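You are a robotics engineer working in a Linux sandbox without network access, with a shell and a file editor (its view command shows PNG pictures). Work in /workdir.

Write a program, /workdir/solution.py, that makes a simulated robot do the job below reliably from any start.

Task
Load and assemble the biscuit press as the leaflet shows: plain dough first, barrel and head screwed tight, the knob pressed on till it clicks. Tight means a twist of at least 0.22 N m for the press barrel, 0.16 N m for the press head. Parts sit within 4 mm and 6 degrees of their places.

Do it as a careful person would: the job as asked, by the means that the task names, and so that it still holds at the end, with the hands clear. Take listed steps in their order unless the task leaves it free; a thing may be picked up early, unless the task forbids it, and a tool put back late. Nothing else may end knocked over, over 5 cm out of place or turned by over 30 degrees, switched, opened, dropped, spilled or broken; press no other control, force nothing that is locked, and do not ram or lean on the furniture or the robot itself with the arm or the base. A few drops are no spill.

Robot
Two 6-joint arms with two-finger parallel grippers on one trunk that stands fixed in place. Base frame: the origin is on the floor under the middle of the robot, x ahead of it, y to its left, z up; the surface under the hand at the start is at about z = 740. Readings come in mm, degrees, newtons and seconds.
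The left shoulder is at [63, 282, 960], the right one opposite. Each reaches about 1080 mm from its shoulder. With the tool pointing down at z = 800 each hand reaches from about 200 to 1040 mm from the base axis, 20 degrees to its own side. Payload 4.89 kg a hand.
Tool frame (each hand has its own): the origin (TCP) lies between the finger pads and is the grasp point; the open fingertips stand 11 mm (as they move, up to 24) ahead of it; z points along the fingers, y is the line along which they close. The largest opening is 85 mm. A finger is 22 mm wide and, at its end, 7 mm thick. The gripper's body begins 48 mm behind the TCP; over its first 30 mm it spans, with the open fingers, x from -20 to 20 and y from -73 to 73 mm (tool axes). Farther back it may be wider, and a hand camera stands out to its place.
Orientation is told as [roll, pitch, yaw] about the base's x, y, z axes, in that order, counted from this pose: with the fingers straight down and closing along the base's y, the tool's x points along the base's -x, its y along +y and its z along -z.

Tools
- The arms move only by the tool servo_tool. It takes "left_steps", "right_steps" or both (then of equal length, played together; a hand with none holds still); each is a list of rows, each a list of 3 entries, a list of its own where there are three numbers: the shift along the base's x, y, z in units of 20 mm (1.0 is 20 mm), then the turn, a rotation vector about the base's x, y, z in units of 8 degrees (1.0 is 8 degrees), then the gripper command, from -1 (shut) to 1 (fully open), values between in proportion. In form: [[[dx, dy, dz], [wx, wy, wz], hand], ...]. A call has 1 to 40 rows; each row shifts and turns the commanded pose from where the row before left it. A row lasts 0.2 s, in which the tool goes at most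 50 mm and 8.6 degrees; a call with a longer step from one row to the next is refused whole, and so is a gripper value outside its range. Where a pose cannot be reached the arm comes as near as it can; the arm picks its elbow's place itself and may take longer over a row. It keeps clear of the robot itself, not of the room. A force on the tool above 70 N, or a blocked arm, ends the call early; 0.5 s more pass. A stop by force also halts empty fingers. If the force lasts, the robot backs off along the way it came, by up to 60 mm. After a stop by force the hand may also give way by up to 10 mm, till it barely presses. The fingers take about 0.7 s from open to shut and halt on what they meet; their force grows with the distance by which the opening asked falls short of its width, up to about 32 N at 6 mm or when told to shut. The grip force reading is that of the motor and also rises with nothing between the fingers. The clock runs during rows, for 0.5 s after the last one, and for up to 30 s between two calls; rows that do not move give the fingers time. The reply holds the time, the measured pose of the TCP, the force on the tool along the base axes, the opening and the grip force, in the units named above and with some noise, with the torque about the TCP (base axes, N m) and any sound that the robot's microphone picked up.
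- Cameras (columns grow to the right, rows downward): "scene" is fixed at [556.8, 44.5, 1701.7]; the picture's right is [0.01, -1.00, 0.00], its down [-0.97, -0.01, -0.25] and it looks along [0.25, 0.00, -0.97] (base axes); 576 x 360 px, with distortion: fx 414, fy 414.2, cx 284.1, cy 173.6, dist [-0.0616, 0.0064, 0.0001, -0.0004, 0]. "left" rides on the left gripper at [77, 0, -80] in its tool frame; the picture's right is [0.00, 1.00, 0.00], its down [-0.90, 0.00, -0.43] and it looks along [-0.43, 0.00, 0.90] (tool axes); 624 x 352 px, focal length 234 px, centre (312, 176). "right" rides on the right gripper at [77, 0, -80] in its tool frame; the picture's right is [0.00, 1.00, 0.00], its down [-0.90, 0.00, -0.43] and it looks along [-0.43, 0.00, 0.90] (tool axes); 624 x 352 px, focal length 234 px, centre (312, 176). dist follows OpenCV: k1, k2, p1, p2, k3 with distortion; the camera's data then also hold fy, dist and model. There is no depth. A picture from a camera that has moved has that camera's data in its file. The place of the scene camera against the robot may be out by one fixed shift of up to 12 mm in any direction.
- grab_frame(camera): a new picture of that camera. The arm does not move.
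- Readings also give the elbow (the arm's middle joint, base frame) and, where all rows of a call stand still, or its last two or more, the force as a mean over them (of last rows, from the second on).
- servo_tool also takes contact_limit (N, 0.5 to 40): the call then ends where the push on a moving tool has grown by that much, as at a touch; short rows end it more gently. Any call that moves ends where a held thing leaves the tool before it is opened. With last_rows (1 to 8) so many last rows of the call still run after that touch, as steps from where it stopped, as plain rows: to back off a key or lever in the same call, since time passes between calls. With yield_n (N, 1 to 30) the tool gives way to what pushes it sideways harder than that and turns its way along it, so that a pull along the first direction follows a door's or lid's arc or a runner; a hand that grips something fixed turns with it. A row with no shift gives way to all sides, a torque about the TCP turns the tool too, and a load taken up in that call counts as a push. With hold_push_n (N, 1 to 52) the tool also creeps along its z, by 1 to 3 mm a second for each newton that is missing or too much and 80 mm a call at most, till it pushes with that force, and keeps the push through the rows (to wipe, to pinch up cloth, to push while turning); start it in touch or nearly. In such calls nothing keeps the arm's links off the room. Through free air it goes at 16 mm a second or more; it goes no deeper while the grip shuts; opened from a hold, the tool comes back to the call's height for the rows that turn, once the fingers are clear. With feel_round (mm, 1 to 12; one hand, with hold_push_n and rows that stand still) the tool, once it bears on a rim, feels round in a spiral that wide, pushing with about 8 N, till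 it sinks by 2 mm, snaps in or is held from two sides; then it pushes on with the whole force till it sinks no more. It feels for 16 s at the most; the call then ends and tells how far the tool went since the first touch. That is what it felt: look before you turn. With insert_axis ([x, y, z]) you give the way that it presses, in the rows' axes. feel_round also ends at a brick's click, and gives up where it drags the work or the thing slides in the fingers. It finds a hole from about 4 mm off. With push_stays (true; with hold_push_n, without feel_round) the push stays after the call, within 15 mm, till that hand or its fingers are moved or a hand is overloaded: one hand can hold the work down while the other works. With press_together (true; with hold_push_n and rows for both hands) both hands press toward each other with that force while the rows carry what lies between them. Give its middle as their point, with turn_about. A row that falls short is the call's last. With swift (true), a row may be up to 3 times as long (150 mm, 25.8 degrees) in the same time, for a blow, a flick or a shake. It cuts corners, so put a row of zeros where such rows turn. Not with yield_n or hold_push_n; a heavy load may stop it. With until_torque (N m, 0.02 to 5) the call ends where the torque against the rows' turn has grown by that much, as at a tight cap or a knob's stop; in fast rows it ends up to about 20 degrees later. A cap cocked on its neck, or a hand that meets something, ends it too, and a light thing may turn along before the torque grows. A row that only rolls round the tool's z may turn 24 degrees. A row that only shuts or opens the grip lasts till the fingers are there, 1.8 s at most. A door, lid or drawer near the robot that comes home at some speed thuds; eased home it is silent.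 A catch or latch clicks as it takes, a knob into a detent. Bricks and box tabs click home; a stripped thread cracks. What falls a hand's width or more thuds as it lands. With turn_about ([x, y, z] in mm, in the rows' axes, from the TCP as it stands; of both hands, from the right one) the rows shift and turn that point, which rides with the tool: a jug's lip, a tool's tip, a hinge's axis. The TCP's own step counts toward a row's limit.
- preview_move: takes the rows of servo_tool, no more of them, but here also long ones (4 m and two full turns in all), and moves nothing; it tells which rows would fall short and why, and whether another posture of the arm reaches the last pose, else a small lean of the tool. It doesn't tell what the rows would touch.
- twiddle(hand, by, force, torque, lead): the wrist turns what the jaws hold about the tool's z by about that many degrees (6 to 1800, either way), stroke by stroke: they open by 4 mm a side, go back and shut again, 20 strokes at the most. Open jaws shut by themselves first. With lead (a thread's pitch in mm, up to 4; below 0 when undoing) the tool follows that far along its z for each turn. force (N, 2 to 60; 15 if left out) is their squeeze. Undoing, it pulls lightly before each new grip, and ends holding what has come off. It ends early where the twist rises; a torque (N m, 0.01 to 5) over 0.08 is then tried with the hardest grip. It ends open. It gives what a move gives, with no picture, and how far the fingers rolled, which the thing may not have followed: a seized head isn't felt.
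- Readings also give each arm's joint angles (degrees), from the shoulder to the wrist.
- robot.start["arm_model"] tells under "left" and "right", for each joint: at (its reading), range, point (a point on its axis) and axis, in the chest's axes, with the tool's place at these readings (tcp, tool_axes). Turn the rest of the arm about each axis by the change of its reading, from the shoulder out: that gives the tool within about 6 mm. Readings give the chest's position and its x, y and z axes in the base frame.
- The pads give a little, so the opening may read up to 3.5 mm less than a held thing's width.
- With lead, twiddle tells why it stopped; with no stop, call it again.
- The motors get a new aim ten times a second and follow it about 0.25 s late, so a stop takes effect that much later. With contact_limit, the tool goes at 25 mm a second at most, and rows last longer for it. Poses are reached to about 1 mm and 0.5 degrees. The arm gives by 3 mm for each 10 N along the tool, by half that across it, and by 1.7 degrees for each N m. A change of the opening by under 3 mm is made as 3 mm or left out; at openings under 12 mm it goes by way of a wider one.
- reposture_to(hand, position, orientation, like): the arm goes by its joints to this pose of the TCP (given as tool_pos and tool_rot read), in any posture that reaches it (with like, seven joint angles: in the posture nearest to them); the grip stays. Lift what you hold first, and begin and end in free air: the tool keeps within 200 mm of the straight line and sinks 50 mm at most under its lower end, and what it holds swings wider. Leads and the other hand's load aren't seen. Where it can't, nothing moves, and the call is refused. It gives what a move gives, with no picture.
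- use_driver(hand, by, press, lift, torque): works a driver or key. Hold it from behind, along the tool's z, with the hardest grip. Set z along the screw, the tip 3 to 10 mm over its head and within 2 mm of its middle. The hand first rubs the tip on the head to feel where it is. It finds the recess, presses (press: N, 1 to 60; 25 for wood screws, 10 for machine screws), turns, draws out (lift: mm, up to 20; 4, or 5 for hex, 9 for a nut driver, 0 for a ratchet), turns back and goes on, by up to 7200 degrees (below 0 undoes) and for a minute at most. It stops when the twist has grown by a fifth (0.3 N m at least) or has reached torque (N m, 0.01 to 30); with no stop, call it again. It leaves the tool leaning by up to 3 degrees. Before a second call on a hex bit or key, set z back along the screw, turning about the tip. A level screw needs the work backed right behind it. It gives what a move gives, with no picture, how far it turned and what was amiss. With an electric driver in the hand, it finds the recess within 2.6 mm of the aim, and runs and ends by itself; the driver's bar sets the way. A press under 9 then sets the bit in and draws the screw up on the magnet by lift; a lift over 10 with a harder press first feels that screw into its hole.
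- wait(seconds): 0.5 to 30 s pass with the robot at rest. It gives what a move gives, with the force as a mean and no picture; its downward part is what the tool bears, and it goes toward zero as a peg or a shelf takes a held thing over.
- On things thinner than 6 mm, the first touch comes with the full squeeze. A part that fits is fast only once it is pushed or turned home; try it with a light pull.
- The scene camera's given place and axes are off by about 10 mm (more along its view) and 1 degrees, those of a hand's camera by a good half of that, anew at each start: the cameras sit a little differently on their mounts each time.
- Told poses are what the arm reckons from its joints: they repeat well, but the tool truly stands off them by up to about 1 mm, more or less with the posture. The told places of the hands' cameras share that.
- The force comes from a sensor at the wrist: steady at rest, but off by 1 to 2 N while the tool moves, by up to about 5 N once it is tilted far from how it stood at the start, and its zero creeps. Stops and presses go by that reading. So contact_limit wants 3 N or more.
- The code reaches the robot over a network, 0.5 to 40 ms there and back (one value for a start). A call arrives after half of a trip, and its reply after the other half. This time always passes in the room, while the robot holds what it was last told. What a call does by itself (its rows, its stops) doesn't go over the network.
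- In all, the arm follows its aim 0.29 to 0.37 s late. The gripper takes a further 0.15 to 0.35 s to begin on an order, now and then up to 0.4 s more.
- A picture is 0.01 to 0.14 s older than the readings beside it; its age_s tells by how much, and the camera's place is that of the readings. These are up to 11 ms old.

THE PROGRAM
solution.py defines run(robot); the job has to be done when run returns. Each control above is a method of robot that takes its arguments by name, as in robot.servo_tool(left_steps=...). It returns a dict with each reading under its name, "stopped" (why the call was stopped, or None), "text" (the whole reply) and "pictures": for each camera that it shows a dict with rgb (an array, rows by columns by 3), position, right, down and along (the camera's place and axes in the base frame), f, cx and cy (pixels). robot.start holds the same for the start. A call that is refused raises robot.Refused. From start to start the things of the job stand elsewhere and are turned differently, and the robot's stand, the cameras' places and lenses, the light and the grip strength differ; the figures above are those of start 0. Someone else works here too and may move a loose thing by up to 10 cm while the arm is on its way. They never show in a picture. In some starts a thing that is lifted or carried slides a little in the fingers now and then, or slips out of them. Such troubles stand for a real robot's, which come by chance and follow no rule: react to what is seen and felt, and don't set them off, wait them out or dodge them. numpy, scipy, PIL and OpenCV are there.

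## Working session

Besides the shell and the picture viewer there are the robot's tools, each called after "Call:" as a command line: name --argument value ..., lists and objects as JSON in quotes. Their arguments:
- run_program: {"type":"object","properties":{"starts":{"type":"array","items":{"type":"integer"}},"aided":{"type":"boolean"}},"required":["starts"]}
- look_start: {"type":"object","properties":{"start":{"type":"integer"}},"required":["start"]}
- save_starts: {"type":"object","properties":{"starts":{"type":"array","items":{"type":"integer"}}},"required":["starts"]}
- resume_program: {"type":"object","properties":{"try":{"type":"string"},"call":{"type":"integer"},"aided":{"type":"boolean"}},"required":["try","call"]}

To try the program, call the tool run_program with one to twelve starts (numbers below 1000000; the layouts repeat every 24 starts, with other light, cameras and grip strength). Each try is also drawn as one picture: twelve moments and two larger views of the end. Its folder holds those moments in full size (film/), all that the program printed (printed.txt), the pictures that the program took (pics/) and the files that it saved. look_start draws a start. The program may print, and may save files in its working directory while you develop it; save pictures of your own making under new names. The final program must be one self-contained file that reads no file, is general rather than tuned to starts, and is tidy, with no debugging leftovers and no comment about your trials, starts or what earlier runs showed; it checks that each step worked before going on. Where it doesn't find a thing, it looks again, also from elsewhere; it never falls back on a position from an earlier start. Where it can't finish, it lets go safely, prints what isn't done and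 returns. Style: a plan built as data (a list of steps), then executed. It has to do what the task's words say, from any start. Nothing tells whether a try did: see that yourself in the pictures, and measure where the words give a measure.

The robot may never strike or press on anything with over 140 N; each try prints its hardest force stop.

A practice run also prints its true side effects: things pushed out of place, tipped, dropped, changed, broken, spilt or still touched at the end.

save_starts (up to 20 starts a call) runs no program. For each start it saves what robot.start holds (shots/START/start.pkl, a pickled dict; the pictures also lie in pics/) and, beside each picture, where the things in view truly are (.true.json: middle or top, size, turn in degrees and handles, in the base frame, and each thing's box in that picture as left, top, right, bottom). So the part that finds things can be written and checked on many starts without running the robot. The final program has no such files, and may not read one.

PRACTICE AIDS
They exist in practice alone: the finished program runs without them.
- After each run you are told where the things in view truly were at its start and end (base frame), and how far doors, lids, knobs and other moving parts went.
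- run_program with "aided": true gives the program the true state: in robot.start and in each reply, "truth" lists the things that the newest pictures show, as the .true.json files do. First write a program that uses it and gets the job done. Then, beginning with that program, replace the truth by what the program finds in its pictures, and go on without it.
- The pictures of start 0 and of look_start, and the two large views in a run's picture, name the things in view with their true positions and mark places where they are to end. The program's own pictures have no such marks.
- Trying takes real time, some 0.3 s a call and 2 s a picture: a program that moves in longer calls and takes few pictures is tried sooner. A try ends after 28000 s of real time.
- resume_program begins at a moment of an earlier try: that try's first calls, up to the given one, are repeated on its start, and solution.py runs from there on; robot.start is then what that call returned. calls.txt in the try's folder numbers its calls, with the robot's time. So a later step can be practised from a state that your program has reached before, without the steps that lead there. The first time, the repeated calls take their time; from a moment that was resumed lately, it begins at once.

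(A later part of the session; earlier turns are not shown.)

```bash
cd /workdir; pkill -f dry.py; cat dev/p5_crew.py
```

```text
# ------------------------------------------------------------------------------------ handling

@dataclass(frozen=True)
class Grip:
    width: float  # of the part between the pads
    height: float  # of the pads' contact above the part's underside
    depth: float  # how far the fingertips reach past that contact

    @property
    def reach(self):
        """From the TCP to the part's underside, with the fingers along its axis."""
        return self.height - self.depth + tip_length(self.width)


@dataclass(frozen=True)
class Part:
    seat: float  # of its underside above the foot's underside
    lean: float  # how far the hand may lean while fitting it
    fitting: list  # the grips by which it can be fitted
    moving: list  # the grips by which it can be moved or stood up
    soft: bool = False  # it takes only a light grip
    slender: bool = False  # it does not stand by itself
    rocking: float = 0.0  # a tilt from which it falls back onto its underside


PARTS = {
    "foot": Part(0, 0, [], [Grip(64.4, 22, 3.5)], rocking=45),
    "disc": Part(16, 16, [Grip(49.2, 1, 5.5), Grip(49.2, 1, 0.5)], [Grip(49.2, 1, 5.5), Grip(49.2, 1, 0.5)], rocking=60),
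    "barrel": Part(18, 0, [Grip(48.8, 86, 14)], [Grip(48.8, 86, 14), *(Grip(48.8, height, 8) for height in (52, 70, 34, 16))]),
    "plain": Part(18, 24, [Grip(40.6, 26, 8)], [Grip(40.6, 26, 8)], soft=True),
    "cocoa": Part(53, 24, [Grip(40.6, 26, 8)], [Grip(40.6, 26, 8)], soft=True),
    "piston": Part(88, 16, [Grip(22, 21, 5)], [Grip(22, 21, 5), Grip(42, 5, 3)], rocking=45),
    "head": Part(109, 0, [Grip(59.6, 8, 5)], [Grip(59.6, 8, 5), Grip(59.6, 11, 3), Grip(22, 21, 3)], rocking=45),
    "rod": Part(100, 88, [Grip(10, 96, 11), Grip(10, 85, 3.5)], [Grip(10, 85, 3.5), Grip(10, 55, 3.5)], slender=True),
    "knob": Part(198, 0, [Grip(35.7, 14, 9)], [Grip(35.7, 14, 9), Grip(35.7, 14, 4)]),
}
TIPPING_GRIP = Grip(41.4, 22, 5)  # of a lying log; a little wide, since the pads touch it along a line
HOVER = 70.0
CARRY = 42.0  # the height over the board at which a load is carried
SLIDE_EVIDENCE = 0.1  # how much better a new place in the fingers has to fit the picture
SHOVE_POSES = ((0, 0), (180, 0), (0, 30), (180, -30), (180, -55))  # yaw from the way of the push, and lean
ELBOW_ROOM = 12.0  # the least gap around a thing that is set down
CROWDING = 40.0  # the gap under which a neighbour can be in the way of a hand


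@dataclass
class Hold:
    """A way to hold a thing."""
    hand: Hand
    thing: Thing  # in the tool frame
    pos: np.ndarray  # of the tool as it takes the thing
    rot: np.ndarray
    width: float
    opening: float  # around the thing, before and after
    lean: float  # of the tool against the thing's axis
    cost: float
    sight: Thing = None  # where the camera saw it last

    @property
    def part(self):
        return PARTS[self.thing.name]

    @property
    def play(self):
        """How far the thing can slide before it falls out."""
        return tip_length(self.width) - self.thing.lowest

    def poses(self, underside, yaw, tilt=0.0):
        """Tool poses that put the middle of the thing's underside at a point."""
        rot = upright(yaw, tilt) @ turn(swing(self.thing.axis, -UP))
        return underside - rot @ self.thing.pos, rot


class Crew:
    """The two hands at work: looks around, moves clear of things, picks parts up and sets them down."""

    def __init__(self, robot):
        self.robot = robot
        self.hands = [Hand(robot, "left"), Hand(robot, "right")]
        self.scene = None
        self.site = None  # where the press is to be built
        self.fitted = []  # the parts that are in the foot

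    def other(self, hand):
        return self.hands[hand is self.hands[0]]

    def loose(self):
        return [name for name in SEARCH_ORDER if name not in self.fitted
                and not any(hand.hold and hand.hold.thing.name == name for hand in self.hands)]

    def seat(self, name):
        return self.known("foot").pos + PARTS[name].seat * UP

    def rim_height(self):
        """The height of the top of what is built so far."""
        return max(self.seat(name)[2] + SHAPES[name].height for name in ("foot", *self.fitted))

    def restack(self):
        """Puts the fitted parts where the foot is."""
        if self.fitted and "foot" in self.scene.things:
            self.scene.things.update({name: Thing(name, self.seat(name)) for name in self.fitted})
            self.scene.summit = at_height(self.seat("foot"), self.rim_height())

    # moving

    def clearance(self, hand, pos, rot, opening, load=None, ignore=(), en_route=False):
        """The least gap at each of a stack of poses, en route also to the other arm; below zero if out of reach."""
        points = hand_points(round(opening))
        if load is not None:
            points = np.vstack([points, load.placed(load.shape.hull), load.placed(load.shape.skin)])
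        pos = np.broadcast_to(pos, rot.shape[:-1])
        result = np.full(len(rot), -99.0)
        near = hand.kin.slack(pos, rot) > (-4 if en_route else 1)
        for chosen, radius in ((hand.kin.solve(pos[near], rot[near])[1], LINK_RADIUS),
                               (points @ rot[near].transpose(0, 2, 1) + pos[near, None], 0)):
            gap = np.minimum(self.scene.gap(chosen, ignore, radius + 30) - radius,
                             4 * (chosen[..., 2] - radius - self.scene.floor(chosen, margin=5)))
            if en_route:
                gap = np.minimum(gap, self.other(hand).distance(chosen) - radius)
            result[near] = np.minimum(result[near] if radius == 0 else 99, gap.min(-1))
        return result

    def way(self, hand, pos, rot):
        """The stops of a way to a pose that is clear of everything and climbs the least, or None."""
        load = hand.hold.thing if hand.hold else None
        opening = hand.opening if load else max(hand.opening, hand.asked)
        gaps = lambda poses: self.clearance(hand, *poses, opening, load, en_route=True)
        ends = [(hand.pos, hand.rot), (pos, rot)]
        at_ends = gaps([np.array(values) for values in zip(*ends)]) - 2
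        level = max(hand.pos[2], pos[2], 930 if load is None and norm((pos - hand.pos)[:2]) > 150 else 0)
        detours = sorted(product((0, 30, 60, 100, 150, 200), (0, 60, 130)), key=sum)
        detours += [(pos[2] - level, 0), *product((hand.pos[2] - level + 40, hand.pos[2] - level), (130, 220))]
        for wanted, (lift, pull) in product((18, 6, 2), detours):
            overhead = [(at_height(p - pull * unit(at_height(p - hand.kin.base, 0)), level + lift), r) for p, r in ends]
            stops = [ends[0], *overhead, ends[1]]
            legs = [hand.route(a, b) for a, b in zip(stops, stops[1:])]
            needed = np.minimum((at_ends[0], at_ends.min() if norm(pos - hand.pos) < 40 else wanted, at_ends[1]), wanted)
            if all(leg is not None and gaps(leg).min() >= margin for leg, margin in zip(legs, needed)):
                return [stop for stop, before in zip(stops[1:], stops) if norm(stop[0] - before[0]) > 0.5 or stop is overhead[1]]
        return None

    def travel(self, hand, pos, rot):
        stops = self.way(hand, pos, rot)
        if stops is None:
            raise Trouble(f"the {hand.side} hand has no free way to {np.round(pos)}")
        for stop in stops:
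            hand.go(*stop, stride=25 if hand.hold else 40)
        hand.check_hold()

    def carry(self, hand, pos, rot):
        """Takes a load to a pose, low and around other things for as much of the way as there is a lane."""
        def free(start, goal):
            leg = hand.route(start, goal)
            gap = lambda sag: self.clearance(hand, leg[0] - sag * UP, leg[1], hand.opening, hand.hold.thing, en_route=True)[1:].min()
            return leg is not None and gap(0) > 10 and gap(min(hand.hold.play, 22)) > 0

        stages = [at_height(pos + back * heading(angle), min(hand.pos[2], pos[2]))
                  for back in (80, 130, 190) for angle in range(0, 360, 30) if back < norm((pos - hand.pos)[:2]) - 20]
        for stage in sorted(stages, key=lambda stage: norm(stage - hand.pos) + 2 * norm(stage - pos)):
            if free((hand.pos, hand.rot), (stage, rot)) and free((at_height(stage, pos[2]), rot), (pos, rot)):
                hand.go(stage, rot)
                break
        self.travel(hand, pos, rot)

    def park(self, hand):
        middle = self.scene.board.pos[1]
        pos = np.array([500.0, np.clip(hand.sign * 420.0, middle - 450, middle + 290), 1060.0])
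        if norm(hand.pos - pos) > 10:
            self.travel(hand, pos, upright(0))

    # looking

    def views(self, hand, poses):
        self.park(self.other(hand))
        hand.asked = FULL_OPENING
        pictures = []
        for pos, rot in poses:
            pos = np.array(pos, float)
            if self.clearance(hand, pos, rot[None], FULL_OPENING)[0] > 20:
                self.travel(hand, pos, rot)
                pictures.append(hand.look())
        return pictures

    def overview(self):
        (x, y, _), pictures = self.scene.board.pos, []
        for hand in sorted(self.hands, key=lambda hand: -hand.pos[0]):
            side, over = hand.sign, (min(x - 40, 780), 0.7 * y + 110 * hand.sign)
            pictures += self.views(hand, [((x - 110, y + 150 * side, 1080), upright(0, 12)),
                                          ((*over, 1020), upright(90 * side)),
                                          ((*over, 1020), upright(-90 * side)),
                                          ((*over, 940), upright(-140 * side)),
                                          ((x - 80, y + 280 * side, 960), upright(0, 12))])
        return pictures

    def find_the_board(self):
        pictures = [Picture(self.robot.start["pictures"][hand.side], hand) for hand in self.hands]
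        for height, lean in ((1100, 10), (1160, 20), (None, None)):
            board = find_board(pictures)
            if board:
                self.scene = Scene(board)
                return
            for hand in self.hands if height else ():
                hand.go(np.array([620.0, 250.0 * hand.sign, height]), upright(0, lean))
                pictures.append(hand.look())
        raise Trouble("the board is not in sight")

    def survey(self):
        """Finds all loose things; the first time also the board and the cameras' true places."""
        if self.scene is None:
            self.find_the_board()
        scene, pictures = self.scene, self.overview()
        fresh = not scene.white
        if fresh:
            scene.calibrate(pictures, self.hands)
        self.search(self.loose(), pictures)
        if fresh:
            crisp = [thing for thing in scene.others() if thing.name in ("foot", "head", "piston", "disc", "barrel") and thing.tilt < 2]
            adjust([scene.board, *crisp], pictures, scene.others(), lambda thing: standing_at(round(thing.pos[2]))(thing),
                   (3, 2, 1.5, 1.5), self.hands)
        for hand in self.hands:
            missing = [name for name in self.loose() if name not in scene.things]
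            if missing:
                x, y, _ = scene.board.pos
                pictures += self.views(hand, [((x + ahead, y + aside * hand.sign, 925), upright(yaw * hand.sign, 15))
                                              for aside in (80, 230, 370) for ahead, yaw in ((-130, -30), (0, 30))])
                self.search(missing, pictures)

    def search(self, names, pictures):
        """Finds these things anew; those that are plain to see come first, so that no other is taken for them."""
        for name in [*names, *self.fitted * ("foot" in names)]:
            self.scene.things.pop(name, None)
        for least, name in product((SURE_MATCH, GOOD_MATCH)[len(names) == 1:], sorted(names, key=SEARCH_ORDER.index)):
            if name not in self.scene.things:
                self.scene.search(name, pictures, GOOD_MATCH if name in ("foot", "holder") else least)
                self.restack()

    def known(self, name):
        if name not in self.scene.things:
            raise Trouble(f"the {name} is not in sight")
        return self.scene.things[name]

    def viewpoints(self, hand, thing):
        """Two close, slanting views of a thing from different sides."""
        yaw, lean, back = np.array(list(product(range(-165, 180, 15), (10, 30), (0, 45, 90)))).T
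        rot = upright(yaw, lean)
        sight = rot @ hand.lens_axes[2]
        eye = thing.middle - (140 + back[:, None] + thing.shape.extent) * sight
        pos, skin = eye - rot @ LENS_PLACE, thing.placed(thing.shape.skin[::4])
        usable = np.flatnonzero(self.clearance(hand, pos, rot, FULL_OPENING) > 22)
        if not len(usable):
            return []
        hidden = np.array([sum(other.hides(skin, eye[k], 0).mean() for other in self.scene.others(thing.name)) for k in usable])
        merit = (0.6 * lean - 0.08 * np.abs(yaw) - 0.6 * back)[usable] - 60 * hidden
        apart = np.degrees(np.arccos(np.clip(sight[usable] @ sight[usable].T, -1, 1)))
        pairs = merit + merit[:, None] + np.minimum(apart, 80)
        return [(pos[k], rot[k]) for k in usable[list(np.unravel_index(pairs.argmax(), pairs.shape))]]

    def close_views(self, thing):
        for hand in sorted(self.hands, key=lambda hand: norm(thing.pos - hand.kin.base) + 0.1 * norm(thing.pos - hand.pos)):
            poses = self.viewpoints(hand, thing)
            if poses:
                return self.views(hand, poses)
        raise Trouble(f"no camera gets near the {thing.name}")

    def inspect(self, name):
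        """Looks closely at a thing, and at the whole table again if it or a neighbour has been moved."""
        scene, pictures = self.scene, self.close_views(self.known(name))
        self.search([name], pictures)
        if name not in scene.things or any(scene.gone(other, pictures) for other in scene.others(name, *self.fitted)):
            self.survey()
            self.search([name], self.close_views(self.known(name)))
        return self.known(name)

    # picking up and setting down

    def holds(self, thing, grips, leans):
        """All ways to take a thing that are within reach and clear of its neighbours, best first."""
        yaw, lean = np.array(list(product(azimuth(thing.axis) * (thing.tilt > 3) + np.arange(0, 360, 15), leans))).T
        rot = turn(swing(UP, thing.axis)) @ upright(yaw, lean)
        slant = np.degrees(np.arccos(np.clip(-rot[:, 2, 2], -1, 1)))
        usable = (slant < 66) & (np.abs(rot[:, 2, 1]) < 0.13)
        if PARTS[thing.name].soft:
            usable &= np.abs(lean) >= 15  # square fingertips would land on it, slanting ones slide past
        rot, slant, lean, found = rot[usable], slant[usable], lean[usable], []
        for hand, (rank, grip) in product(self.hands, enumerate(grips)):
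            pos = thing.pos + grip.height * thing.axis + (grip.depth - tip_length(grip.width)) * rot[:, :, 2]
            best = self.clearance(hand, pos, rot, grip.width, ignore=[thing.name]) > 1
            for play in (8.0, 4.0):
                opening, trying = min(grip.width + 2 * play, FULL_OPENING), np.flatnonzero(best)
                above = pos[trying] + np.array([0, 0.2, 0.45, 0.7, 1])[:, None, None] * HOVER * UP
                gap = np.min([self.clearance(hand, p, rot[trying], opening, ignore=[thing.name]) for p in above], 0)
                own = thing.distance(hand_points(round(opening)) @ rot[trying].transpose(0, 2, 1) + above[..., None, :]).min((0, 2), initial=9)
                for k, room in zip(trying[(gap > 1.5) & (own > 1)], gap[(gap > 1.5) & (own > 1)]):
                    best[k] &= room < 4
                    cost = (max(slant[k], abs(lean[k])) + 4 * max(0, 9 - room) + 2 * (8 - play) + 2 * rank
                            + 0.02 * norm(hand.pos - pos[k]) + 0.02 * norm(turn_vector(rot[k] @ FINGERS_DOWN)))
                    found.append(Hold(hand, thing.seen_from(pos[k], rot[k]), pos[k], rot[k], grip.width, opening, lean[k], cost))
        return sorted(found, key=lambda hold: hold.cost)

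    def approach(self, hand, pos, rot, opening):
        """Brings an empty hand over a pose, if it has a free way there."""
        self.park(self.other(hand))
        hand.asked = opening
        if self.way(hand, pos + HOVER * UP, rot) is None:
            return False
        self.travel(hand, pos + HOVER * UP, rot)
        return True

    def grasp(self, hold):
        """Takes a thing with the hand that hovers over it."""
        hand, scene = hold.hand, self.scene
        thing = scene.things[hold.thing.name]
        picture, before = hand.look(), thing.pos.copy()
        adjust([thing], [picture], [scene.board, *scene.others()], only_shifted, (4, 2, 1.5))
        if norm(thing.pos - before) > 4 or scene.match(thing, [picture]) < GOOD_MATCH:
            raise Trouble(f"the {thing.name} is no longer where it was seen")
        pos = hold.pos + thing.pos - before
        hand.go(pos + 36 * UP, hold.rot)
        if hold.part.soft:
            hand.slip_over(pos, hold.width)
        else:
            hand.reach_for(thing.name, pos, hold.rot)
            if hold.play < 2:  # so thin an edge is only caught with the fingertips right on what it lies on
                hand.grip(hold.width + 5)
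                hand.feel(-5 * UP, limit=3, stride=1)
            hand.grip(0)
        held = hold.thing = hold.thing.carried(pos, hold.rot).seen_from(hand.pos, hand.rot)
        held.nudge(held.middle * [0, -1, 0], swing(held.axis, held.axis * [1, 0, 1]))  # the pads square it up
        hand.hold = hold
        del scene.things[thing.name]
        hand.check_hold()
        hold.sight = held.copy() if hold.part.slender else self.sight_of_load(hand.look(), held)

    def pick(self, hold):
        hand = hold.hand
        self.grasp(hold)
        hand.go(hand.pos + max(BOARD_TOP + CARRY - hand.load.lowest, 20) * UP, hold.rot, stride=10)
        self.follow_load(hand, hand.look())

    def sight_of_load(self, picture, near):
        """Where a picture shows a held thing that is near this place; both in the tool frame."""
        expected = near.carried(picture.tool_pos, picture.tool_rot)
        frame = np.kron(np.eye(2), picture.tool_rot.T) / np.array([2, 0.3, 4, 0.3, 4, 0.3])[:, None]
        between_pads = lambda thing: (frame, frame @ np.r_[expected.middle - thing.middle, swing(thing.axis, expected.axis)])
        thing = expected.copy()
        adjust([thing], [picture], [], between_pads, (8, 5, 3, 2, 1.5))
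        return thing.seen_from(picture.tool_pos, picture.tool_rot)

    def follow_load(self, hand, picture):
        """Checks that the held thing is still there, and keeps track of it if it has slid in the fingers."""
        hand.check_hold()
        hold, sights = hand.hold, []
        if hold.part.soft and self.scene.colour_share(hand.load, picture) < 0.5:
            hand.lose_hold()
        shown = lambda sight: self.scene.outline(sight.carried(picture.tool_pos, picture.tool_rot), [picture])
        for slid in np.arange(0, hold.play, 4):
            near = hold.sight.copy()
            near.nudge(slid * unit(-hand.rot[2] * [1, 0, 1]))
            sight = self.sight_of_load(picture, near)
            sights.append((shown(sight) - 0.002 * slid, sight))
        merit, now = max(sights, key=lambda pair: pair[0])
        if merit > shown(hold.sight) + SLIDE_EVIDENCE:
            hold.thing.nudge(now.middle - hold.sight.middle, swing(hold.sight.axis, now.axis))
            hold.sight = now

    def release(self, hand, opening=None):
        hold, hand.hold = hand.hold, None
        hand.grip(opening or hold.opening)

    def put_off(self, hand):
        """Leaves the held thing on the board as it is, and lifts the hand off it."""
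        load = self.scene.things[hand.hold.thing.name] = hand.load
        if load.name in TWO_ENDED:
            self.scene.tops[load.name] = load.axis + 0.3 * UP
        self.release(hand)
        hand.go(hand.pos + HOVER * UP, hand.rot, stride=15)

    def places(self, hold, spots, tilt):
        """The best tool pose that sets a held thing down at one of these spots, or None."""
        hand, load = hold.hand, hold.thing
        yaw, sign = np.array(list(product(range(-180, 180, 15), (-1, 1) if tilt else (1,)))).T
        pos, rot = hold.poses(STILL, yaw, sign * tilt)
        points = load.placed(load.shape.hull) @ rot.transpose(0, 2, 1)
        pos = -(rot @ load.middle) * [1, 1, 0] - points[..., 2].min(1)[:, None] * UP
        for spot in spots:
            gap = np.min([self.clearance(hand, spot + pos + height * UP, rot, opening, carried, [load.name])
                          for height, opening, carried in ((0, hold.width, None), (0, hold.opening, None), (5, hold.width, load),
                                                           (HOVER / 2, hold.opening, load), (HOVER, hold.opening, load))], 0)
            if gap.max() > 3:
                toward_arm = rot @ load.axis @ unit((hand.kin.base - spot) * [1, 1, 0])
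                best = np.argmax(np.minimum(gap, 12) - 99 * (gap <= 3) + 10 * toward_arm - 0.01 * norm(turn_vector(rot @ hold.rot.T)))
                return spot + pos[best], rot[best]
        return None

    def set_down(self, hand, spots, tilt=0.0):
        """Sets the held thing down at this tilt, or at another if it has shifted too far in the fingers for that."""
        name = hand.hold.thing.name
        for looked in (False, True):
            tilts = (tilt, tilt + 12, 180 - hand.hold.thing.tilt, 90)
            place = next(filter(None, (self.places(hand.hold, spots, tilt) for tilt in tilts)), None)
            if place is None:
                raise Trouble(f"there is no free place for the {name}")
            pos, rot = place
            self.carry(hand, at_height(pos, max(pos[2] + 40, hand.pos[2] - 25)), rot)
            if not looked:
                self.follow_load(hand, hand.look())
        hand.feel((pos[2] + 8 - hand.pos[2]) * UP, limit=4, stride=4)
        hand.feel((pos[2] - (1 if hand.hold.part.soft else 5) - hand.pos[2]) * UP, limit=3)
        self.put_off(hand)

    def handy_spots(self, hands, name):
        """Roomy places on the board near these hands and away from the press, the best first."""
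        spots = self.scene.spots(name)
        room = np.min([np.full(len(spots), 50), *self.scene.room(name, spots).values()], 0)
        wish = np.array([self.scene.board.pos[0] - 90, 170 * np.mean([hand.sign for hand in hands]), BOARD_TOP])
        crowding = 0 if self.site is None else np.maximum(140 - norm(spots - self.site), 0)
        strain = sum(5 * np.maximum(15 - hand.kin.slack_over(spots, 940), 0) for hand in hands)
        order = np.argsort(0.15 * norm(spots - wish) + crowding + strain - room)
        return spots[order[room[order] > ELBOW_ROOM]][:240:12]

    def move(self, thing, spots=None, takers=()):
        """Stands a thing up at a place handy also for the takers, or lays it there with its top toward the arm, if it can."""
        part = PARTS[thing.name]
        holds = self.holds(thing, part.moving, np.arange(-135, 136, 15))
        for tilt in [90] if part.slender else sorted({0, part.rocking, 90 * (thing.tilt > 45)}):
            for hold in [hold for hold in holds if abs(hold.lean) - tilt < 66][:30]:
                choice = self.handy_spots({hold.hand, *takers}, thing.name) if spots is None else spots
                if self.places(hold, choice, tilt) and self.approach(hold.hand, hold.pos, hold.rot, hold.opening):
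                    self.pick(hold)
                    self.set_down(hold.hand, choice, tilt)
                    return True
        return False

    def tippings(self, thing):
        """The ways to tip a lying log over a rim until it stands or falls onto that end: (merit, (hold, positions, rots))."""
        scene, reverse = self.scene, thing.copy()
        reverse.flip()
        for log in (log for log in (thing, reverse) if log.tilt < 100):
            spin = swing(log.axis, UP)
            rim = log.pos - log.shape.radius * np.cross(unit(spin), log.axis)
            turns = turn(np.linspace(STILL, spin, 13))
            body = rim + (log.placed(log.shape.hull) - rim) @ turns.transpose(0, 2, 1)
            floors = scene.floor(body[-1].mean(0), margin=-8), scene.floor(body[-1], margin=-2).max()
            if (floors != scene.floor(rim)).any() or scene.gap(body[3:], [log.name], 9).min() < 0:
                continue
            for hold, steps in product(self.holds(log, [TIPPING_GRIP], np.arange(-75, 76, 15)), (13, 10)):
                pos, rot = rim + turns[:steps] @ (hold.pos - rim), turns[:steps] @ hold.rot
                away = pos[-1] + np.array([0, 0.2, 0.5, 1])[:, None] * HOVER * UP
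                gap = min(self.clearance(hold.hand, pos, rot, hold.width, ignore=[log.name]).min(),
                          self.clearance(hold.hand, away, rot[[-1] * 4], hold.opening, ignore=[log.name]).min())
                if gap > 2:
                    yield 3 * min(gap, 9) + 8 * steps - hold.cost, (hold, pos, rot)

    def tip_up(self, thing):
        """Stands a lying log up where it is, if it can; carried on its side it would swivel out of the light grip."""
        for hold, positions, rots in best_of(self.tippings(thing), 20):
            hand = hold.hand
            if (self.approach(hand, hold.pos, hold.rot, hold.opening)
                    and self.clearance(hand, positions + HOVER * UP, rots, hold.opening, en_route=True).min() > 10):
                self.grasp(hold)
                for pos, rot in zip(positions + hand.pos - positions[0], rots):
                    hand.go(pos, rot)
                self.put_off(hand)
                return True
        return False

    def relocate(self, thing, spots=None, takers=()):
        """Moves a thing; if no hand gets at it, moves a part that crowds it instead, or else pushes it into the open."""
        if self.tip_up(thing) if PARTS[thing.name].soft and thing.tilt > 45 else self.move(thing, spots, takers):
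            return
        gaps = {other.name: other.distance(thing.placed(thing.shape.hull)).min() for other in self.scene.others(thing.name, "foot", "holder")
                if other.name in self.loose() and self.scene.seat_in_holder(other) is None}
        if not any(self.move(self.inspect(name)) for name in sorted(gaps, key=gaps.get) if gaps[name] < CROWDING):
            self.shove(thing)

    def shoves(self, thing):
        """The ways to push a thing clear of its neighbours: (merit, (hand, start, rot, shift))."""
        scene, skin = self.scene, thing.placed(np.vstack([thing.shape.hull, thing.shape.skin]))
        low = skin[:, 2].min()
        for angle, length in product(range(0, 360, 15), (25, 50)):
            way = heading(angle)
            track = np.linspace(0, length, 6)[:, None] * way
            room = scene.gap(skin + track[:, None], [thing.name], 40).min(1)
            falls = low > BOARD_TOP + 3 or (scene.floor(skin + track[-1]) < scene.floor(skin)).mean() > 0.1
            if falls or room.min() < min(room[0], 3) - 1.5:
                continue
            behind = thing.middle - way * (((thing.middle - skin) @ way).max() + 16)
            for hand, (spin, lean), share in product(self.hands, SHOVE_POSES, (0.2, 0.45, 0.7)):
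                rot = upright(angle + spin, lean)
                start = at_height(behind, low + max(share * np.ptp(skin[:, 2]), 0.8)) - rot[:, 2] * tip_length(0)
                poses = start + np.vstack([track, HOVER / 2 * UP, HOVER * UP])
                gap = self.clearance(hand, poses, np.array([rot] * len(poses)), 0, ignore=[thing.name]).min()
                if gap > 3:
                    yield room[-1] + 0.1 * (length - abs(lean)) + min(gap, 10) - 5 * share, (hand, start, rot, track[-1] + 5 * way)

    def shove(self, thing):
        """Pushes a thing that no hand can take into the open, with the shut fingers."""
        for hand, start, rot, shift in best_of(self.shoves(thing), 20):
            if self.approach(hand, start, rot, 0):
                if hand.feel(-HOVER * UP, limit=4, stride=4) < 2.5:
                    hand.feel(shift, limit=6, stride=3)
                    thing.nudge((hand.pos - start) * [0.9, 0.9, 0])
                hand.go(hand.pos - 4 * unit(shift) + HOVER * UP, rot, stride=15)
                return
        raise Trouble(f"there is no way to take the {thing.name}")

    def pose_at_press(self, hold, rise):
        """A tool pose that has the held thing upright, so high over its seat, or None."""
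        name = hold.thing.name
        pos, rot = hold.poses(self.seat(name), np.arange(-180, 180, 15))
        heights = (rise, rise + 15)
        gap = np.min([self.clearance(hold.hand, pos + h * UP, rot, hold.opening, ignore=[name, "foot", *self.fitted]) for h in heights], 0)
        slack = np.min([hold.hand.kin.slack(pos + h * UP, rot) for h in heights], 0)
        best = np.argmax(np.minimum(gap, 25) + np.minimum(slack, 15) - 0.02 * norm(turn_vector(rot @ hold.rot.T)))
        return (pos[best] + rise * UP, rot[best]) if gap[best] > 5 else None

    def fetch(self, name, rise, takers=()):
        """Picks a part up the way that it is fitted, with one of the takers if any are named; may first stand it up."""
        part = PARTS[name]
        for _ in range(6):
            thing = self.inspect(name)
            if thing.tilt < 5 or part.slender:
                holds = self.holds(thing, part.fitting, np.arange(-part.lean, part.lean + 1, 8))
                for hold in [hold for hold in holds if hold.hand in (takers or self.hands)][:30]:
                    if self.pose_at_press(hold, rise) and self.approach(hold.hand, hold.pos, hold.rot, hold.opening):
                        self.pick(hold)
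                        return hold.hand
            self.relocate(thing, takers=takers if thing.tilt < 5 else ())
        raise Trouble(f"the {name} does not stay upright")
```

```bash
cd /workdir; cat dev/p6_steps.py
```

```text
# --------------------------------------------------------------------------------- the assembly

WORK_HEIGHT = 1040.0  # the highest that a hand works over the press
STANDOFF = 110.0  # from where a steadying hand comes in
THREAD_LENGTH = 7.5
SCREW_PUSH = 12.0
TOUCH_DEPTH = 7.0  # how far the fingertips feel for a part below where its top is due
TWIST_MARGIN = 0.05  # N m, for the noise of the torque reading


def sight_press(crew, picture):
    """Corrects the place of the press by its topmost part."""
    scene = crew.scene
    top = max((crew.known(name) for name in ("foot", *crew.fitted)), key=lambda thing: thing.pos[2] + thing.shape.height).copy()
    load = [hand.load for hand in crew.hands if hand.hold]
    before = top.pos.copy()
    adjust([top], [picture], [*scene.others(), *load], only_shifted, (6, 4, 2, 1.5))
    edges = picture.edges(top, [*scene.others(), *load], 2)
    if edges is None or edges.support < 0.25 * edges.length.sum():
        raise Trouble("the press is no longer where it was seen")
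    scene.things["foot"].nudge(top.pos - before)
    crew.restack()


def look_into_press(crew, hand):
    """A picture from straight over the press, with the hand beside it."""
    lens = at_height(crew.known("foot").pos, crew.rim_height() + 135)
    rot = upright(np.arange(-180, 180, 15))
    pos = lens - rot @ (LENS_PLACE + [-8, 0, 0])
    load = hand.hold.thing if hand.hold else None
    if load:
        pos[:, 2] = max(pos[0, 2], hand.pos[2] - 20)
    gap = crew.clearance(hand, pos, rot, hand.opening, load)
    best = np.argmax(np.minimum(gap, 20) - 0.05 * norm(turn_vector(rot @ hand.rot.T)))
    crew.travel(hand, pos[best], rot[best])
    picture = hand.look()
    sight_press(crew, picture)
    return picture


def bring_over(crew, hand, gap=4.0):
    """Brings the held part upright just over the top of the press, by sight."""
    hold = hand.hold
    drop = crew.rim_height() - crew.seat(hold.thing.name)[2]
    place = crew.pose_at_press(hold, drop + 30)
    if place is None:
        raise Trouble(f"the {hold.thing.name} cannot be brought to the press")
    crew.carry(hand, *place)
    picture = hand.look()
    crew.follow_load(hand, picture)
    sight_press(crew, picture)
    yaw = azimuth(-(place[1] @ turn(swing(hold.thing.axis, -UP)).T)[:, 0])
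    pos, rot = hold.poses(crew.seat(hold.thing.name) + (drop + gap) * UP, yaw)
    hand.go(at_height(pos, hand.pos[2]), rot)
    if hand.feel(pos - hand.pos, limit=4, stride=4) > 2:
        raise Trouble(f"the {hold.thing.name} hangs lower than it was seen")
    hand.settle(pos, rot)


def lower_in(crew, hand, depth, slack):
    """Lowers the held part until its underside is so deep under the press's top, trying a little aside if it is caught."""
    goal, centre, rot = crew.rim_height() - depth, hand.pos.copy(), hand.rot
    for aside in [STILL] + [0.8 * heading(angle) for angle in (0, 120, 240)] + [1.5 * heading(angle) for angle in (60, 180, 300)]:
        if aside.any():
            hand.shift((centre[2] - hand.pos[2]) * UP)
            hand.settle(centre + aside, rot)
        if hand.feel((goal - hand.load.pos[2]) * UP, limit=3) < slack:
            return
    hand.shift((centre[2] + 15 - hand.pos[2]) * UP)
    raise Trouble(f"the {hand.hold.thing.name} does not go in")


def leave(crew, hand, opening=None):
    """Lets go of a part in the press and lifts the hand off it."""
    crew.fitted.append(hand.hold.thing.name)
    crew.release(hand, opening)
    crew.restack()
    hand.go(hand.pos + 45 * UP, hand.rot, stride=12)


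def touch_top(crew, hand, name, aside=STILL):
    """How far a fitted part stands above its seat, as felt with the shut fingertips."""
    thing = crew.known(name)
    top = thing.pos + thing.shape.height * UP + aside
    hand.grip(0)
    over = at_height(top, crew.rim_height() + 22 + tip_length(0))
    crew.travel(hand, over, upright(yaw_and_tilt(hand.rot)[0]))
    hand.feel((top[2] - TOUCH_DEPTH - hand.tips[2]) * UP, limit=3)
    high = hand.tips[2] - top[2]
    hand.go(over + 15 * UP, hand.rot)
    return high


def steadying_pose(crew, point, width, hands, lifts=(0,), least_gap=5):
    """A hand and a nearly level pose of it that grip the press on its axis while the other hand works above.

    Also tells the least of the lifts by which the press has to be raised for that.
    """
    yaw, lean = np.array(list(product(range(-180, 180, 5), (-75, -82)))).T
    rot, opening, press = upright(yaw + 180, lean), min(width + 30, FULL_OPENING), ["foot", *crew.fitted]
    for lift in lifts:
        pos, choices = point + lift * UP - (tip_length(width) - 9) * rot[:, :, 2], []
        way = [pos - share * STANDOFF * rot[:, :, 2] for share in (0, 0.25, 0.5, 0.75, 1)]
        for rank, hand in enumerate(hands):
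            gap = np.min([crew.clearance(hand, p, rot, opening, ignore=press) for p in way], 0)
            above = [crew.other(hand).kin.slack(point + (lift + 80) * UP, upright(yaw + spin)) for spin in range(140, 201, 10)]
            slack = np.min([hand.kin.slack(p, rot) for p in way] + above, 0)
            usable = (gap > least_gap) & (slack > 1) & (hand.sign * rot[:, 1, 2] < 0)
            merit = np.minimum(gap, 30) / 2 + np.minimum(slack, 12) - 0.1 * lean - 3 * rank
            choices += [(merit[k], (hand, k)) for k in np.flatnonzero(usable)]
        for hand, k in best_of(choices, 12):
            if crew.way(hand, way[-1][k], rot[k]):
                return hand, pos[k], rot[k], lift
    raise Trouble("no hand can get at the press to steady it")


@contextmanager
def steadied(crew, hand, pos, rot, width):
    """Holds the press from the side with this hand while the block runs."""
    hand.asked = min(width + 30, FULL_OPENING)
    crew.travel(hand, pos - STANDOFF * rot[:, 2], rot)
    try:
        hand.go(pos - 45 * rot[:, 2], rot, stride=15)
        hand.reach_for("press", pos, rot)
        idle = hand.force
        hand.grip(0)
        if abs(hand.opening - width) > 4:
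            raise Trouble("the steadying hand has not got the press")
        hand.rest()
        hand.shift(rot[:, 1] * np.clip(GIVE * (hand.force - idle) @ rot[:, 1], -2, 2))
        yield
    finally:
        hand.grip(width + 30)
        hand.go(pos - STANDOFF * rot[:, 2], rot, stride=15)


def choose_site(crew, foot):
    """The best place for the press that both hands reach from above, and the parts that are in the way there."""
    spots = crew.scene.spots("foot")
    if foot.tilt < 3 and norm(spots - foot.pos).min() < 9:
        spots = np.vstack([foot.pos, spots])
    slack = np.min([hand.kin.slack_over(spots, WORK_HEIGHT) for hand in crew.hands], 0)
    room = crew.scene.room("foot", spots)
    cost = 999 * (slack < 2) + 2 * np.maximum(14 - slack, 0) + 0.1 * np.abs(spots[:, 1]) + 12 * (norm(spots - foot.pos) > 0)
    for name, gap in room.items():
        cost += 0.3 * np.clip(45 - gap, 0, 45 - ELBOW_ROOM) + (gap < ELBOW_ROOM) * 25 if name in PARTS else 999 * (gap < 25) + np.maximum(50 - gap, 0)
    best = cost.argmin()
    return spots[best], [name for name, gap in room.items() if gap[best] < ELBOW_ROOM]


def set_up(crew, name):
    """Stands the foot where both hands can work on it, and sharpens both cameras' places on it."""
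    for _ in range(8):
        foot = crew.inspect(name)
        crew.site, in_the_way = choose_site(crew, foot)
        for other in in_the_way:
            crew.relocate(crew.inspect(other))
        if norm(crew.site - foot.pos) < 8 and foot.tilt < 3:
            break
        if not in_the_way:
            crew.relocate(foot, [crew.site])
    else:
        raise Trouble("the foot does not stay where it is put")
    for hand in sorted(crew.hands, key=lambda hand: norm(hand.pos - foot.pos)):
        yaws = np.array([-120, -40, 40, 120]) + 15 * hand.sign
        pictures = crew.views(hand, [(foot.pos + height * UP - aside * rot[:, 0], rot) for rot in upright(yaws)
                                     for height, aside in ((90, 0), (110, 60))])
        if crew.scene.fit(foot, pictures) < GOOD_MATCH:
            raise Trouble("the foot is no longer where it was seen")
        adjust([foot], pictures, crew.scene.others(), standing_at(BOARD_TOP), (3, 2, 1.5, 1.5), [hand])


def still_outside(crew, name):
    """Whether a part has yet to be brought; one that is nowhere in sight, or was lost over the press, may be in there."""
    losses = [hand.losses.pop(name) for hand in crew.hands if name in hand.losses]
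    if name not in crew.scene.things or any(norm((pos - crew.seat(name))[:2]) < 25 for pos in losses):
        crew.fitted.append(name)
        crew.restack()
    return name not in crew.fitted


def not_inside(crew, name):
    crew.fitted.remove(name)
    del crew.scene.things[name]
    return Trouble(f"the {name} is not in the press")


def lay_in(crew, name):
    """Lets the disc fall into the foot from just over the rim, and feels that it lies flat."""
    if still_outside(crew, name):
        hand = crew.fetch(name, 14)
        bring_over(crew, hand, gap=10)
        hand.feel((crew.rim_height() - 2 - hand.tips[2]) * UP, limit=3)
        leave(crew, hand)
    hand = nearest_hand(crew)
    for aside in [STILL] + [9 * heading(angle) for angle in (0, 90, 180, 270)] + [STILL]:
        high = touch_top(crew, hand, name, aside)
        if high < 2 - TOUCH_DEPTH:
            raise not_inside(crew, name)
        if high < 2.6 and not aside.any():
            return
    raise Trouble("the disc does not lie flat")


def nearest_hand(crew):
    """The hand that is at the press; with none there, one is brought over it."""
    foot = crew.known("foot")
    hand = min(crew.hands, key=lambda hand: norm(hand.pos - foot.pos))
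    crew.park(crew.other(hand))
    if norm((hand.pos - foot.pos)[:2]) > 20:
        look_into_press(crew, hand)
    return hand


def fill_in(crew, name, hues):
    """Lowers a log of dough into the barrel, lets it slide down, and looks that it is there."""
    if still_outside(crew, name):
        hand = crew.fetch(name, 85)
        bring_over(crew, hand)
        lower_in(crew, hand, depth=hand.tips[2] - hand.load.pos[2] - 4, slack=5)
        leave(crew, hand)
    hand = nearest_hand(crew)
    picture, mouth = look_into_press(crew, hand), at_height(crew.seat(name), crew.rim_height())
    inside = mouth + [radius * heading(angle) for radius in (5, 10, 15) for angle in range(0, 360, 15)]
    if not crew.scene.tinted(picture, inside, hues):
        raise not_inside(crew, name)


def sink_in(crew, name):
    """Lets the piston slide down the barrel, and feels that it rests on both logs."""
    if still_outside(crew, name):
        hand = crew.fetch(name, 5)
        bring_over(crew, hand)
        lower_in(crew, hand, depth=11, slack=4)
        leave(crew, hand, opening=30)
    high = touch_top(crew, nearest_hand(crew), name)
    if high < 1 - TOUCH_DEPTH:
        raise not_inside(crew, name)
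    if high > 3:
        raise Trouble(f"the piston stands {high:.0f} mm over its place")


def stick_in(crew, name):
    """Lowers the rod through the head until it rests in the piston."""
    if still_outside(crew, name):
        hand = crew.fetch(name, 10)
        bring_over(crew, hand)
        lower_in(crew, hand, depth=crew.rim_height() - crew.seat(name)[2] + 1, slack=4)
        leave(crew, hand)
    high = touch_top(crew, nearest_hand(crew), name)
    if high < 1 - TOUCH_DEPTH:
        raise not_inside(crew, name)
    if high > 4:
        raise Trouble(f"the rod stands {high:.0f} mm over its place")


def stands_on_thread(crew, name):
    """Whether a threaded part is square on the press already, where it may have caught the thread."""
    thing = crew.known(name)
    off = thing.pos - crew.seat(name)
    return thing.tilt < 5 and norm(off[:2]) < 4 and off[2] < THREAD_LENGTH + 3


def take_on_thread(crew, name):
    """Grips a threaded part where it stands on the press; returns the hand."""
    for hold in crew.holds(crew.inspect(name), PARTS[name].fitting, [0]):
        if crew.approach(hold.hand, hold.pos, hold.rot, hold.opening):
            crew.grasp(hold)
            return hold.hand
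    raise Trouble(f"no hand gets at the {name} on the press")


def set_on_thread(crew, name):
    """Brings a threaded part and lowers it to where its thread is due; returns the hand."""
    hand = crew.fetch(name, THREAD_LENGTH)
    hold, taken = hand.hold, PARTS[name].fitting[0].reach * UP
    bring_over(crew, hand)
    if norm((hold.thing.pos - taken) / [1.6, 1.6, 7]) > 1 or hold.thing.tilt < 177:
        raise Trouble(f"the {name} has shifted in the fingers")
    centre = crew.seat(name)
    hand.roll(hand.room_to_roll(1))
    rot = upright(yaw_and_tilt(hand.rot)[0])
    hand.settle(at_height(centre - rot @ hold.thing.pos, hand.pos[2]), rot)
    hand.feel((centre[2] + THREAD_LENGTH - 4 - hand.load.pos[2]) * UP, limit=4, stride=1)
    return hand


def screw_on(crew, name):
    """Runs a threaded part down; one that meets no thread is set aside, to be tried the other way up."""
    begun = stands_on_thread(crew, name)
    hand = take_on_thread(crew, name) if begun else set_on_thread(crew, name)
    high = hand.load.pos[2] - crew.seat(name)[2]
    if (begun or high > THREAD_LENGTH - 3) and run_down(hand, min(high, THREAD_LENGTH) if begun else THREAD_LENGTH):
        crew.scene.things["foot"].pos[:2] = hand.pos[:2]
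        leave(crew, hand)
        return
    hand.shift(30 * UP)
    try:
        crew.set_down(hand, crew.handy_spots([hand], name))
    finally:
        if name in TWO_ENDED and high < THREAD_LENGTH - 1:
            crew.scene.tops[name] = -UP
    raise Trouble(f"the {name} takes no thread")


def run_down(hand, length):
    """Turns the held part in strokes until it seats; backs it out again if it has not sunk by that length."""
    sunk = turned = 0.0
    while turned < 5 * 360:
        hand.play([(STILL, STILL)] * 4, hold_push_n=SCREW_PUSH)
        height, stroke = hand.pos[2], min(hand.room_to_roll(-1), 320)
        seated = not hand.roll(-stroke, stride=10, hold_push_n=SCREW_PUSH, until_torque=0.15)
        sunk, turned = sunk + height - hand.pos[2], turned + stroke
        hand.check_hold()
        if not seated:
            hand.shift(GIVE * SCREW_PUSH * UP)
        if seated or (turned > 600 and sunk < 1):
            break
        hand.grip(hand.hold.opening)
        hand.roll(hand.room_to_roll(1))
        hand.grip(0)
        hand.check_hold()
    taken = sunk >= length - 2.5 and (seated or sunk > 2)
    if not taken:
        unscrew(hand, turned)
    return taken


def unscrew(hand, angle):
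    """Backs a part out of a thread that it has not taken well."""
    while angle > 0:
        hand.grip(hand.hold.opening)
        hand.roll(-hand.room_to_roll(-1))
        hand.grip(0)
        stroke = hand.room_to_roll(1)
        hand.roll(stroke, stride=10)
        hand.shift(1.5 * UP)
        angle -= stroke


def twist(hand, tight, idle):
    """Turns in small steps until the twist is well over what counts as tight; returns the most reached."""
    most, stalled, aim = 0.0, 0, tight + 2 * TWIST_MARGIN
    for _ in range(int(hand.room_to_roll(-1) / 2) - 15):
        hand.play([(STILL, -(2 if most < 0.6 * tight else 1) * UP)] + [(STILL, STILL)] * 2)
        now = hand.torque[2] - idle
        most, stalled = max(most, now), (stalled + 1) * (now < most + 0.02)
        if most > aim or (most > 0.6 * tight and stalled > 3):
            break
    for stride in (3, 6):  # in a weak grip the pads creep, and only a brisk turn gets more through them
        if most < tight + TWIST_MARGIN:
            hand.roll(-15, stride, until_torque=float(aim - hand.torque[2] + idle))
            most = aim if "torque" in hand.stopped else most
    return most


def tighten(crew, name, tight, against, height, width, lifts):
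    """Turns a part tight while the other hand holds the part that it is screwed to, lifted to where that hand gets at it."""
    grip, point = PARTS[name].fitting[0], lambda: crew.seat(against) + height * UP
    helper, _, side_rot, lift = steadying_pose(crew, point(), width, crew.hands[::-1], lifts)
    driver = crew.other(helper)
    crew.park(helper)
    rot = upright(azimuth(side_rot[:, 2]) + 190)
    place = lambda: crew.seat(name) + grip.reach * UP
    holding = lambda: abs(driver.opening - grip.width) < 4
    driver.asked = grip.width + 16
    crew.travel(driver, place() + 60 * UP, rot)
    sight_press(crew, driver.look())
    driver.reach_for(name, place(), rot)
    driver.grip(0)
    try:
        if holding():
            driver.shift(lift * UP, stride=6)
            driver.rest(5)
        if not holding():
            raise Trouble(f"the {name} is not between the fingers")
        idle = driver.torque[2]
        _, pos, side_rot, _ = steadying_pose(crew, point(), width, [helper], [lift], least_gap=2)
        with steadied(crew, helper, pos, side_rot, width):
            reached = twist(driver, tight, idle)
    finally:
        driver.rest()
        if lift and holding():
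            driver.feel((place()[2] - 4 - driver.pos[2]) * UP, limit=4, stride=3)
        driver.grip(grip.width + 16)
        driver.go(at_height(driver.pos, place()[2] + 60), driver.rot, stride=15)
    crew.park(helper)
    if reached < tight + TWIST_MARGIN:
        raise Trouble(f"the {name} took only {reached:.2f} N m")
    print(f"{name} tightened with {reached:.2f} N m")


def snap_on(crew, name):
    """Sets the knob on the rod; the other hand then pushes the rod up into it, which spares the dough."""
    hands = sorted(crew.hands, key=lambda hand: -norm(crew.known(name).pos - hand.kin.base))
    helper, _, side_rot, _ = steadying_pose(crew, crew.seat("rod") + 62 * UP, 10, hands)
    hand = crew.fetch(name, 10, [crew.other(helper)])
    bring_over(crew, hand)
    rot = upright(azimuth(side_rot[:, 2]) + 180) @ turn(swing(hand.hold.thing.axis, -UP))
    hand.go(hand.pos + 10 * UP, hand.rot)
    hand.settle(crew.seat(name) + 17 * UP - rot @ hand.hold.thing.pos, rot)
    lower_in(crew, hand, depth=10, slack=4)
    _, pos, side_rot, _ = steadying_pose(crew, crew.seat("rod") + 62 * UP, 10, [helper], least_gap=2)
    with steadied(crew, helper, pos, side_rot, 10):
        helper.sounds.clear()
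        risen = 0
        while risen < 26 and not any("snap" in sound or "click" in sound for sound in helper.sounds):
            helper.shift(2 * UP)
            risen += 2
        clicked = risen < 26
        helper.shift(2 * UP)
        helper.shift(-(risen - 3) * UP, stride=3)
    if not clicked:
        raise Trouble("the knob did not click")
    leave(crew, hand)


@dataclass(frozen=True)
class Step:
    words: str
    action: Callable
    part: str
    details: dict = field(default_factory=dict)


PLAN = [
    Step("stand the foot within reach", set_up, "foot"),
    Step("lay the disc in the foot", lay_in, "disc"),
    Step("screw the barrel on", screw_on, "barrel"),
    Step("tighten the barrel", tighten, "barrel", dict(tight=0.22, against="foot", height=25, width=64.4, lifts=(22, 36, 50, 70))),
    Step("load the plain dough", fill_in, "plain", dict(hues=(40, 100))),
    Step("load the cocoa dough", fill_in, "cocoa", dict(hues=(-10, 40))),
    Step("put the piston in", sink_in, "piston"),
    Step("screw the head on", screw_on, "head"),
    Step("tighten the head", tighten, "head", dict(tight=0.16, against="barrel", height=60, width=48.8, lifts=(0, 20, 40))),
    Step("put the rod in", stick_in, "rod"),
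    Step("press the knob on", snap_on, "knob"),
]
ATTEMPTS = 8


@contextmanager
def if_possible():
    try:
        yield
    except Exception as trouble:
        print(f"while drawing back: {trouble}")


def free_hands(crew):
    """Draws both hands back and sets down whatever is held; failing a free place, right where the hand is."""
    for hand in sorted(crew.hands, key=lambda hand: -hand.pos[2]):
        with if_possible():
            hand.go(hand.pos + 25 * UP, hand.rot, stride=8)
        if hand.hold:
            with if_possible():
                crew.set_down(hand, crew.handy_spots([hand], hand.hold.thing.name), tilt=90 * hand.hold.part.slender)
        if hand.hold:
            hand.shift((TABLE_TOP - hand.tips[2]) * UP, stride=2, contact_limit=3)
            crew.release(hand)
            hand.shift(HOVER * UP)
        hand.grip(max(hand.asked, hand.opening + 10))


def bring_back(crew):
    """Takes the half-built press straight back to its site, barely off the board, if it has a free lane."""
    scene, foot = crew.scene, crew.inspect("foot")
    press = [thing for thing in scene.others() if norm((thing.pos - foot.pos)[:2]) < 10]
    names, lift = [thing.name for thing in press], (BOARD_TOP + 4 - foot.lowest) * UP
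    lane = np.linspace(STILL, (crew.site - foot.pos) * [1, 1, 0], 10)
    if any(gap.min() < 1 for name, gap in scene.room("foot", foot.pos + lane).items() if name not in names):
        return
    handles = [name for name in ("barrel", "head") if name in crew.fitted] or ["foot"]
    holds = [hold for name in handles for hold in crew.holds(crew.known(name), PARTS[name].moving, np.arange(-60, 61, 15))]
    for hold in sorted(holds, key=lambda hold: hold.cost):
        hand, poses = hold.hand, hold.pos + np.vstack([lane + lift, lane[-1] + HOVER * UP])
        if (crew.clearance(hand, poses, np.array([hold.rot] * len(poses)), hold.opening, ignore=names).min() > 3
                and crew.approach(hand, hold.pos, hold.rot, hold.opening)):
            hand.reach_for("press", hold.pos, hold.rot)
            hand.grip(0)
            if abs(hand.opening - hold.width) < 4 and hand.shift(lift, stride=3):
                hand.shift(lane[-1], stride=4, contact_limit=6)
                hand.feel(-8 * UP)
            hand.grip(hold.opening)
            for thing in press:
                thing.nudge((hand.pos - hold.pos) * [1, 1, 0])
            hand.go(hand.pos + HOVER * UP, hold.rot, stride=15)
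            crew.survey()
            return


def take_stock(crew):
    """Looks over the table, and brings the press back if it has left its site."""
    crew.survey()
    if crew.site is not None and norm(crew.known("foot").pos - crew.site) > 15:
        if crew.fitted:
            bring_back(crew)
        else:
            set_up(crew, "foot")


def carry_out(crew, step):
    for attempt in range(ATTEMPTS):
        try:
            if attempt or crew.scene is None:
                take_stock(crew)
            step.action(crew, step.part, **step.details)
            return True
        except Exception as trouble:
            print(f"{step.words}: {trouble}")
            free_hands(crew)
    return False


def run(robot):
    crew = Crew(robot)
    todo = list(PLAN)
    while todo and carry_out(crew, todo[0]):
        print(f"done: {todo.pop(0).words}")
    for step in todo:
        print(f"NOT DONE: {step.words}")
    for hand in sorted(crew.hands, key=lambda hand: -hand.pos[2]) if crew.scene else ():
        with if_possible():
            crew.park(hand)
```

```bash
cd /workdir/dev; cat t_off.py; cat x_stress.py; cat lg.sh; ls ../runs | grep 089
```

```text
"""re-runs searches of a run offline: t_off.py RUN name k0 n"""
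from pics import *
def again(run,name,k0,n):
    P=pickle.load(open(glob.glob(f'/workdir/runs/{run}*/pics.pkl')[0],'rb')); last=P[min(k0+n,len(P)-1)]
    pics=[revive(dict(e,fix=[x for x in P[:k0+n+12] if x['side']==e['side']][-1]['fix'],white={}))[0] for e in P[k0:k0+n]]; sc=revive(last)[1]; sc.things.pop(name,None)
    t0=time.time(); sc.search(name,pics,0); t=sc.things.get(name); o=P[k0+n-1]['truth'].get(NAMES[name])
    print(run,name,k0,n,t and (t.middle.round().tolist(),round(t.tilt),round(azimuth(t.axis)),round(sc.match(t,pics),2)),'true',o and (o['centre'],o['tilt']),f'{time.time()-t0:.1f}s')
if __name__=='__main__':
    a=sys.argv[1:]
    for i in range(0,len(a),4): again(a[i],a[i+1],int(a[i+2]),int(a[i+3]))

# stress harness: the test itself opens the fingers once per part somewhere along the carry
_go=Hand.go; ST=dict(rng=None,left={},done=set())
def go_(h,pos,rot,stride=25.0):
    if ST['rng'] is None: ST['rng']=np.random.default_rng(int(abs(h.robot.start['left_tool_pos'][0]*977+h.robot.start['right_tool_pos'][1]*131+h.robot.start['pictures']['left']['rgb'].sum())))
    rng=ST['rng']
    if h.hold and h.hold.thing.name not in ST['done'] and not D.get('calm'):
        n=h.hold.thing.name
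        left=ST['left'].setdefault(n,rng.uniform(20,420) if rng.random()<STRESS.get(n,0.5) else 1e9)
        d=norm(pos-h.pos)
        if d>left:
            path=h.route((h.pos,h.rot),(pos,rot),8); k=max(1,int((len(path[0])-1)*left/d)); _go(h,path[0][k],path[1][k],stride)
            ST['done'].add(n); a=h.asked; log('## DROP',n,h.load.middle,round(h.load.tilt)); h.grip(h.hold.width+10); h.rest(3); h.grip(a); h.rest(3); h.check_hold()
        ST['left'][n]=left-d
    _go(h,pos,rot,stride)
Hand.go=go_
wrap(G,'free_hands',lambda *a:D.update(calm=False),lambda c:D.update(calm=True))
STRESS=dict(disc=0.8,rod=0.8,foot=0.3)
#!/bin/bash
# lg.sh RUN from to : filtered log between call numbers
awk -v a=${2:-0} -v b=${3:-99999} '{n=substr($1,2)+0} n>=a && n<=b' /workdir/runs/$1/log.txt | grep -v "${4:-contact_limit\|hold_push\| {\} }" | cut -c1-${W:-210}
089_start240
089_start241
089_start242
089_start243
089_start244
089_start245
089_start246
089_start247
089_start248
089_start249
089_start250
089_start251
```

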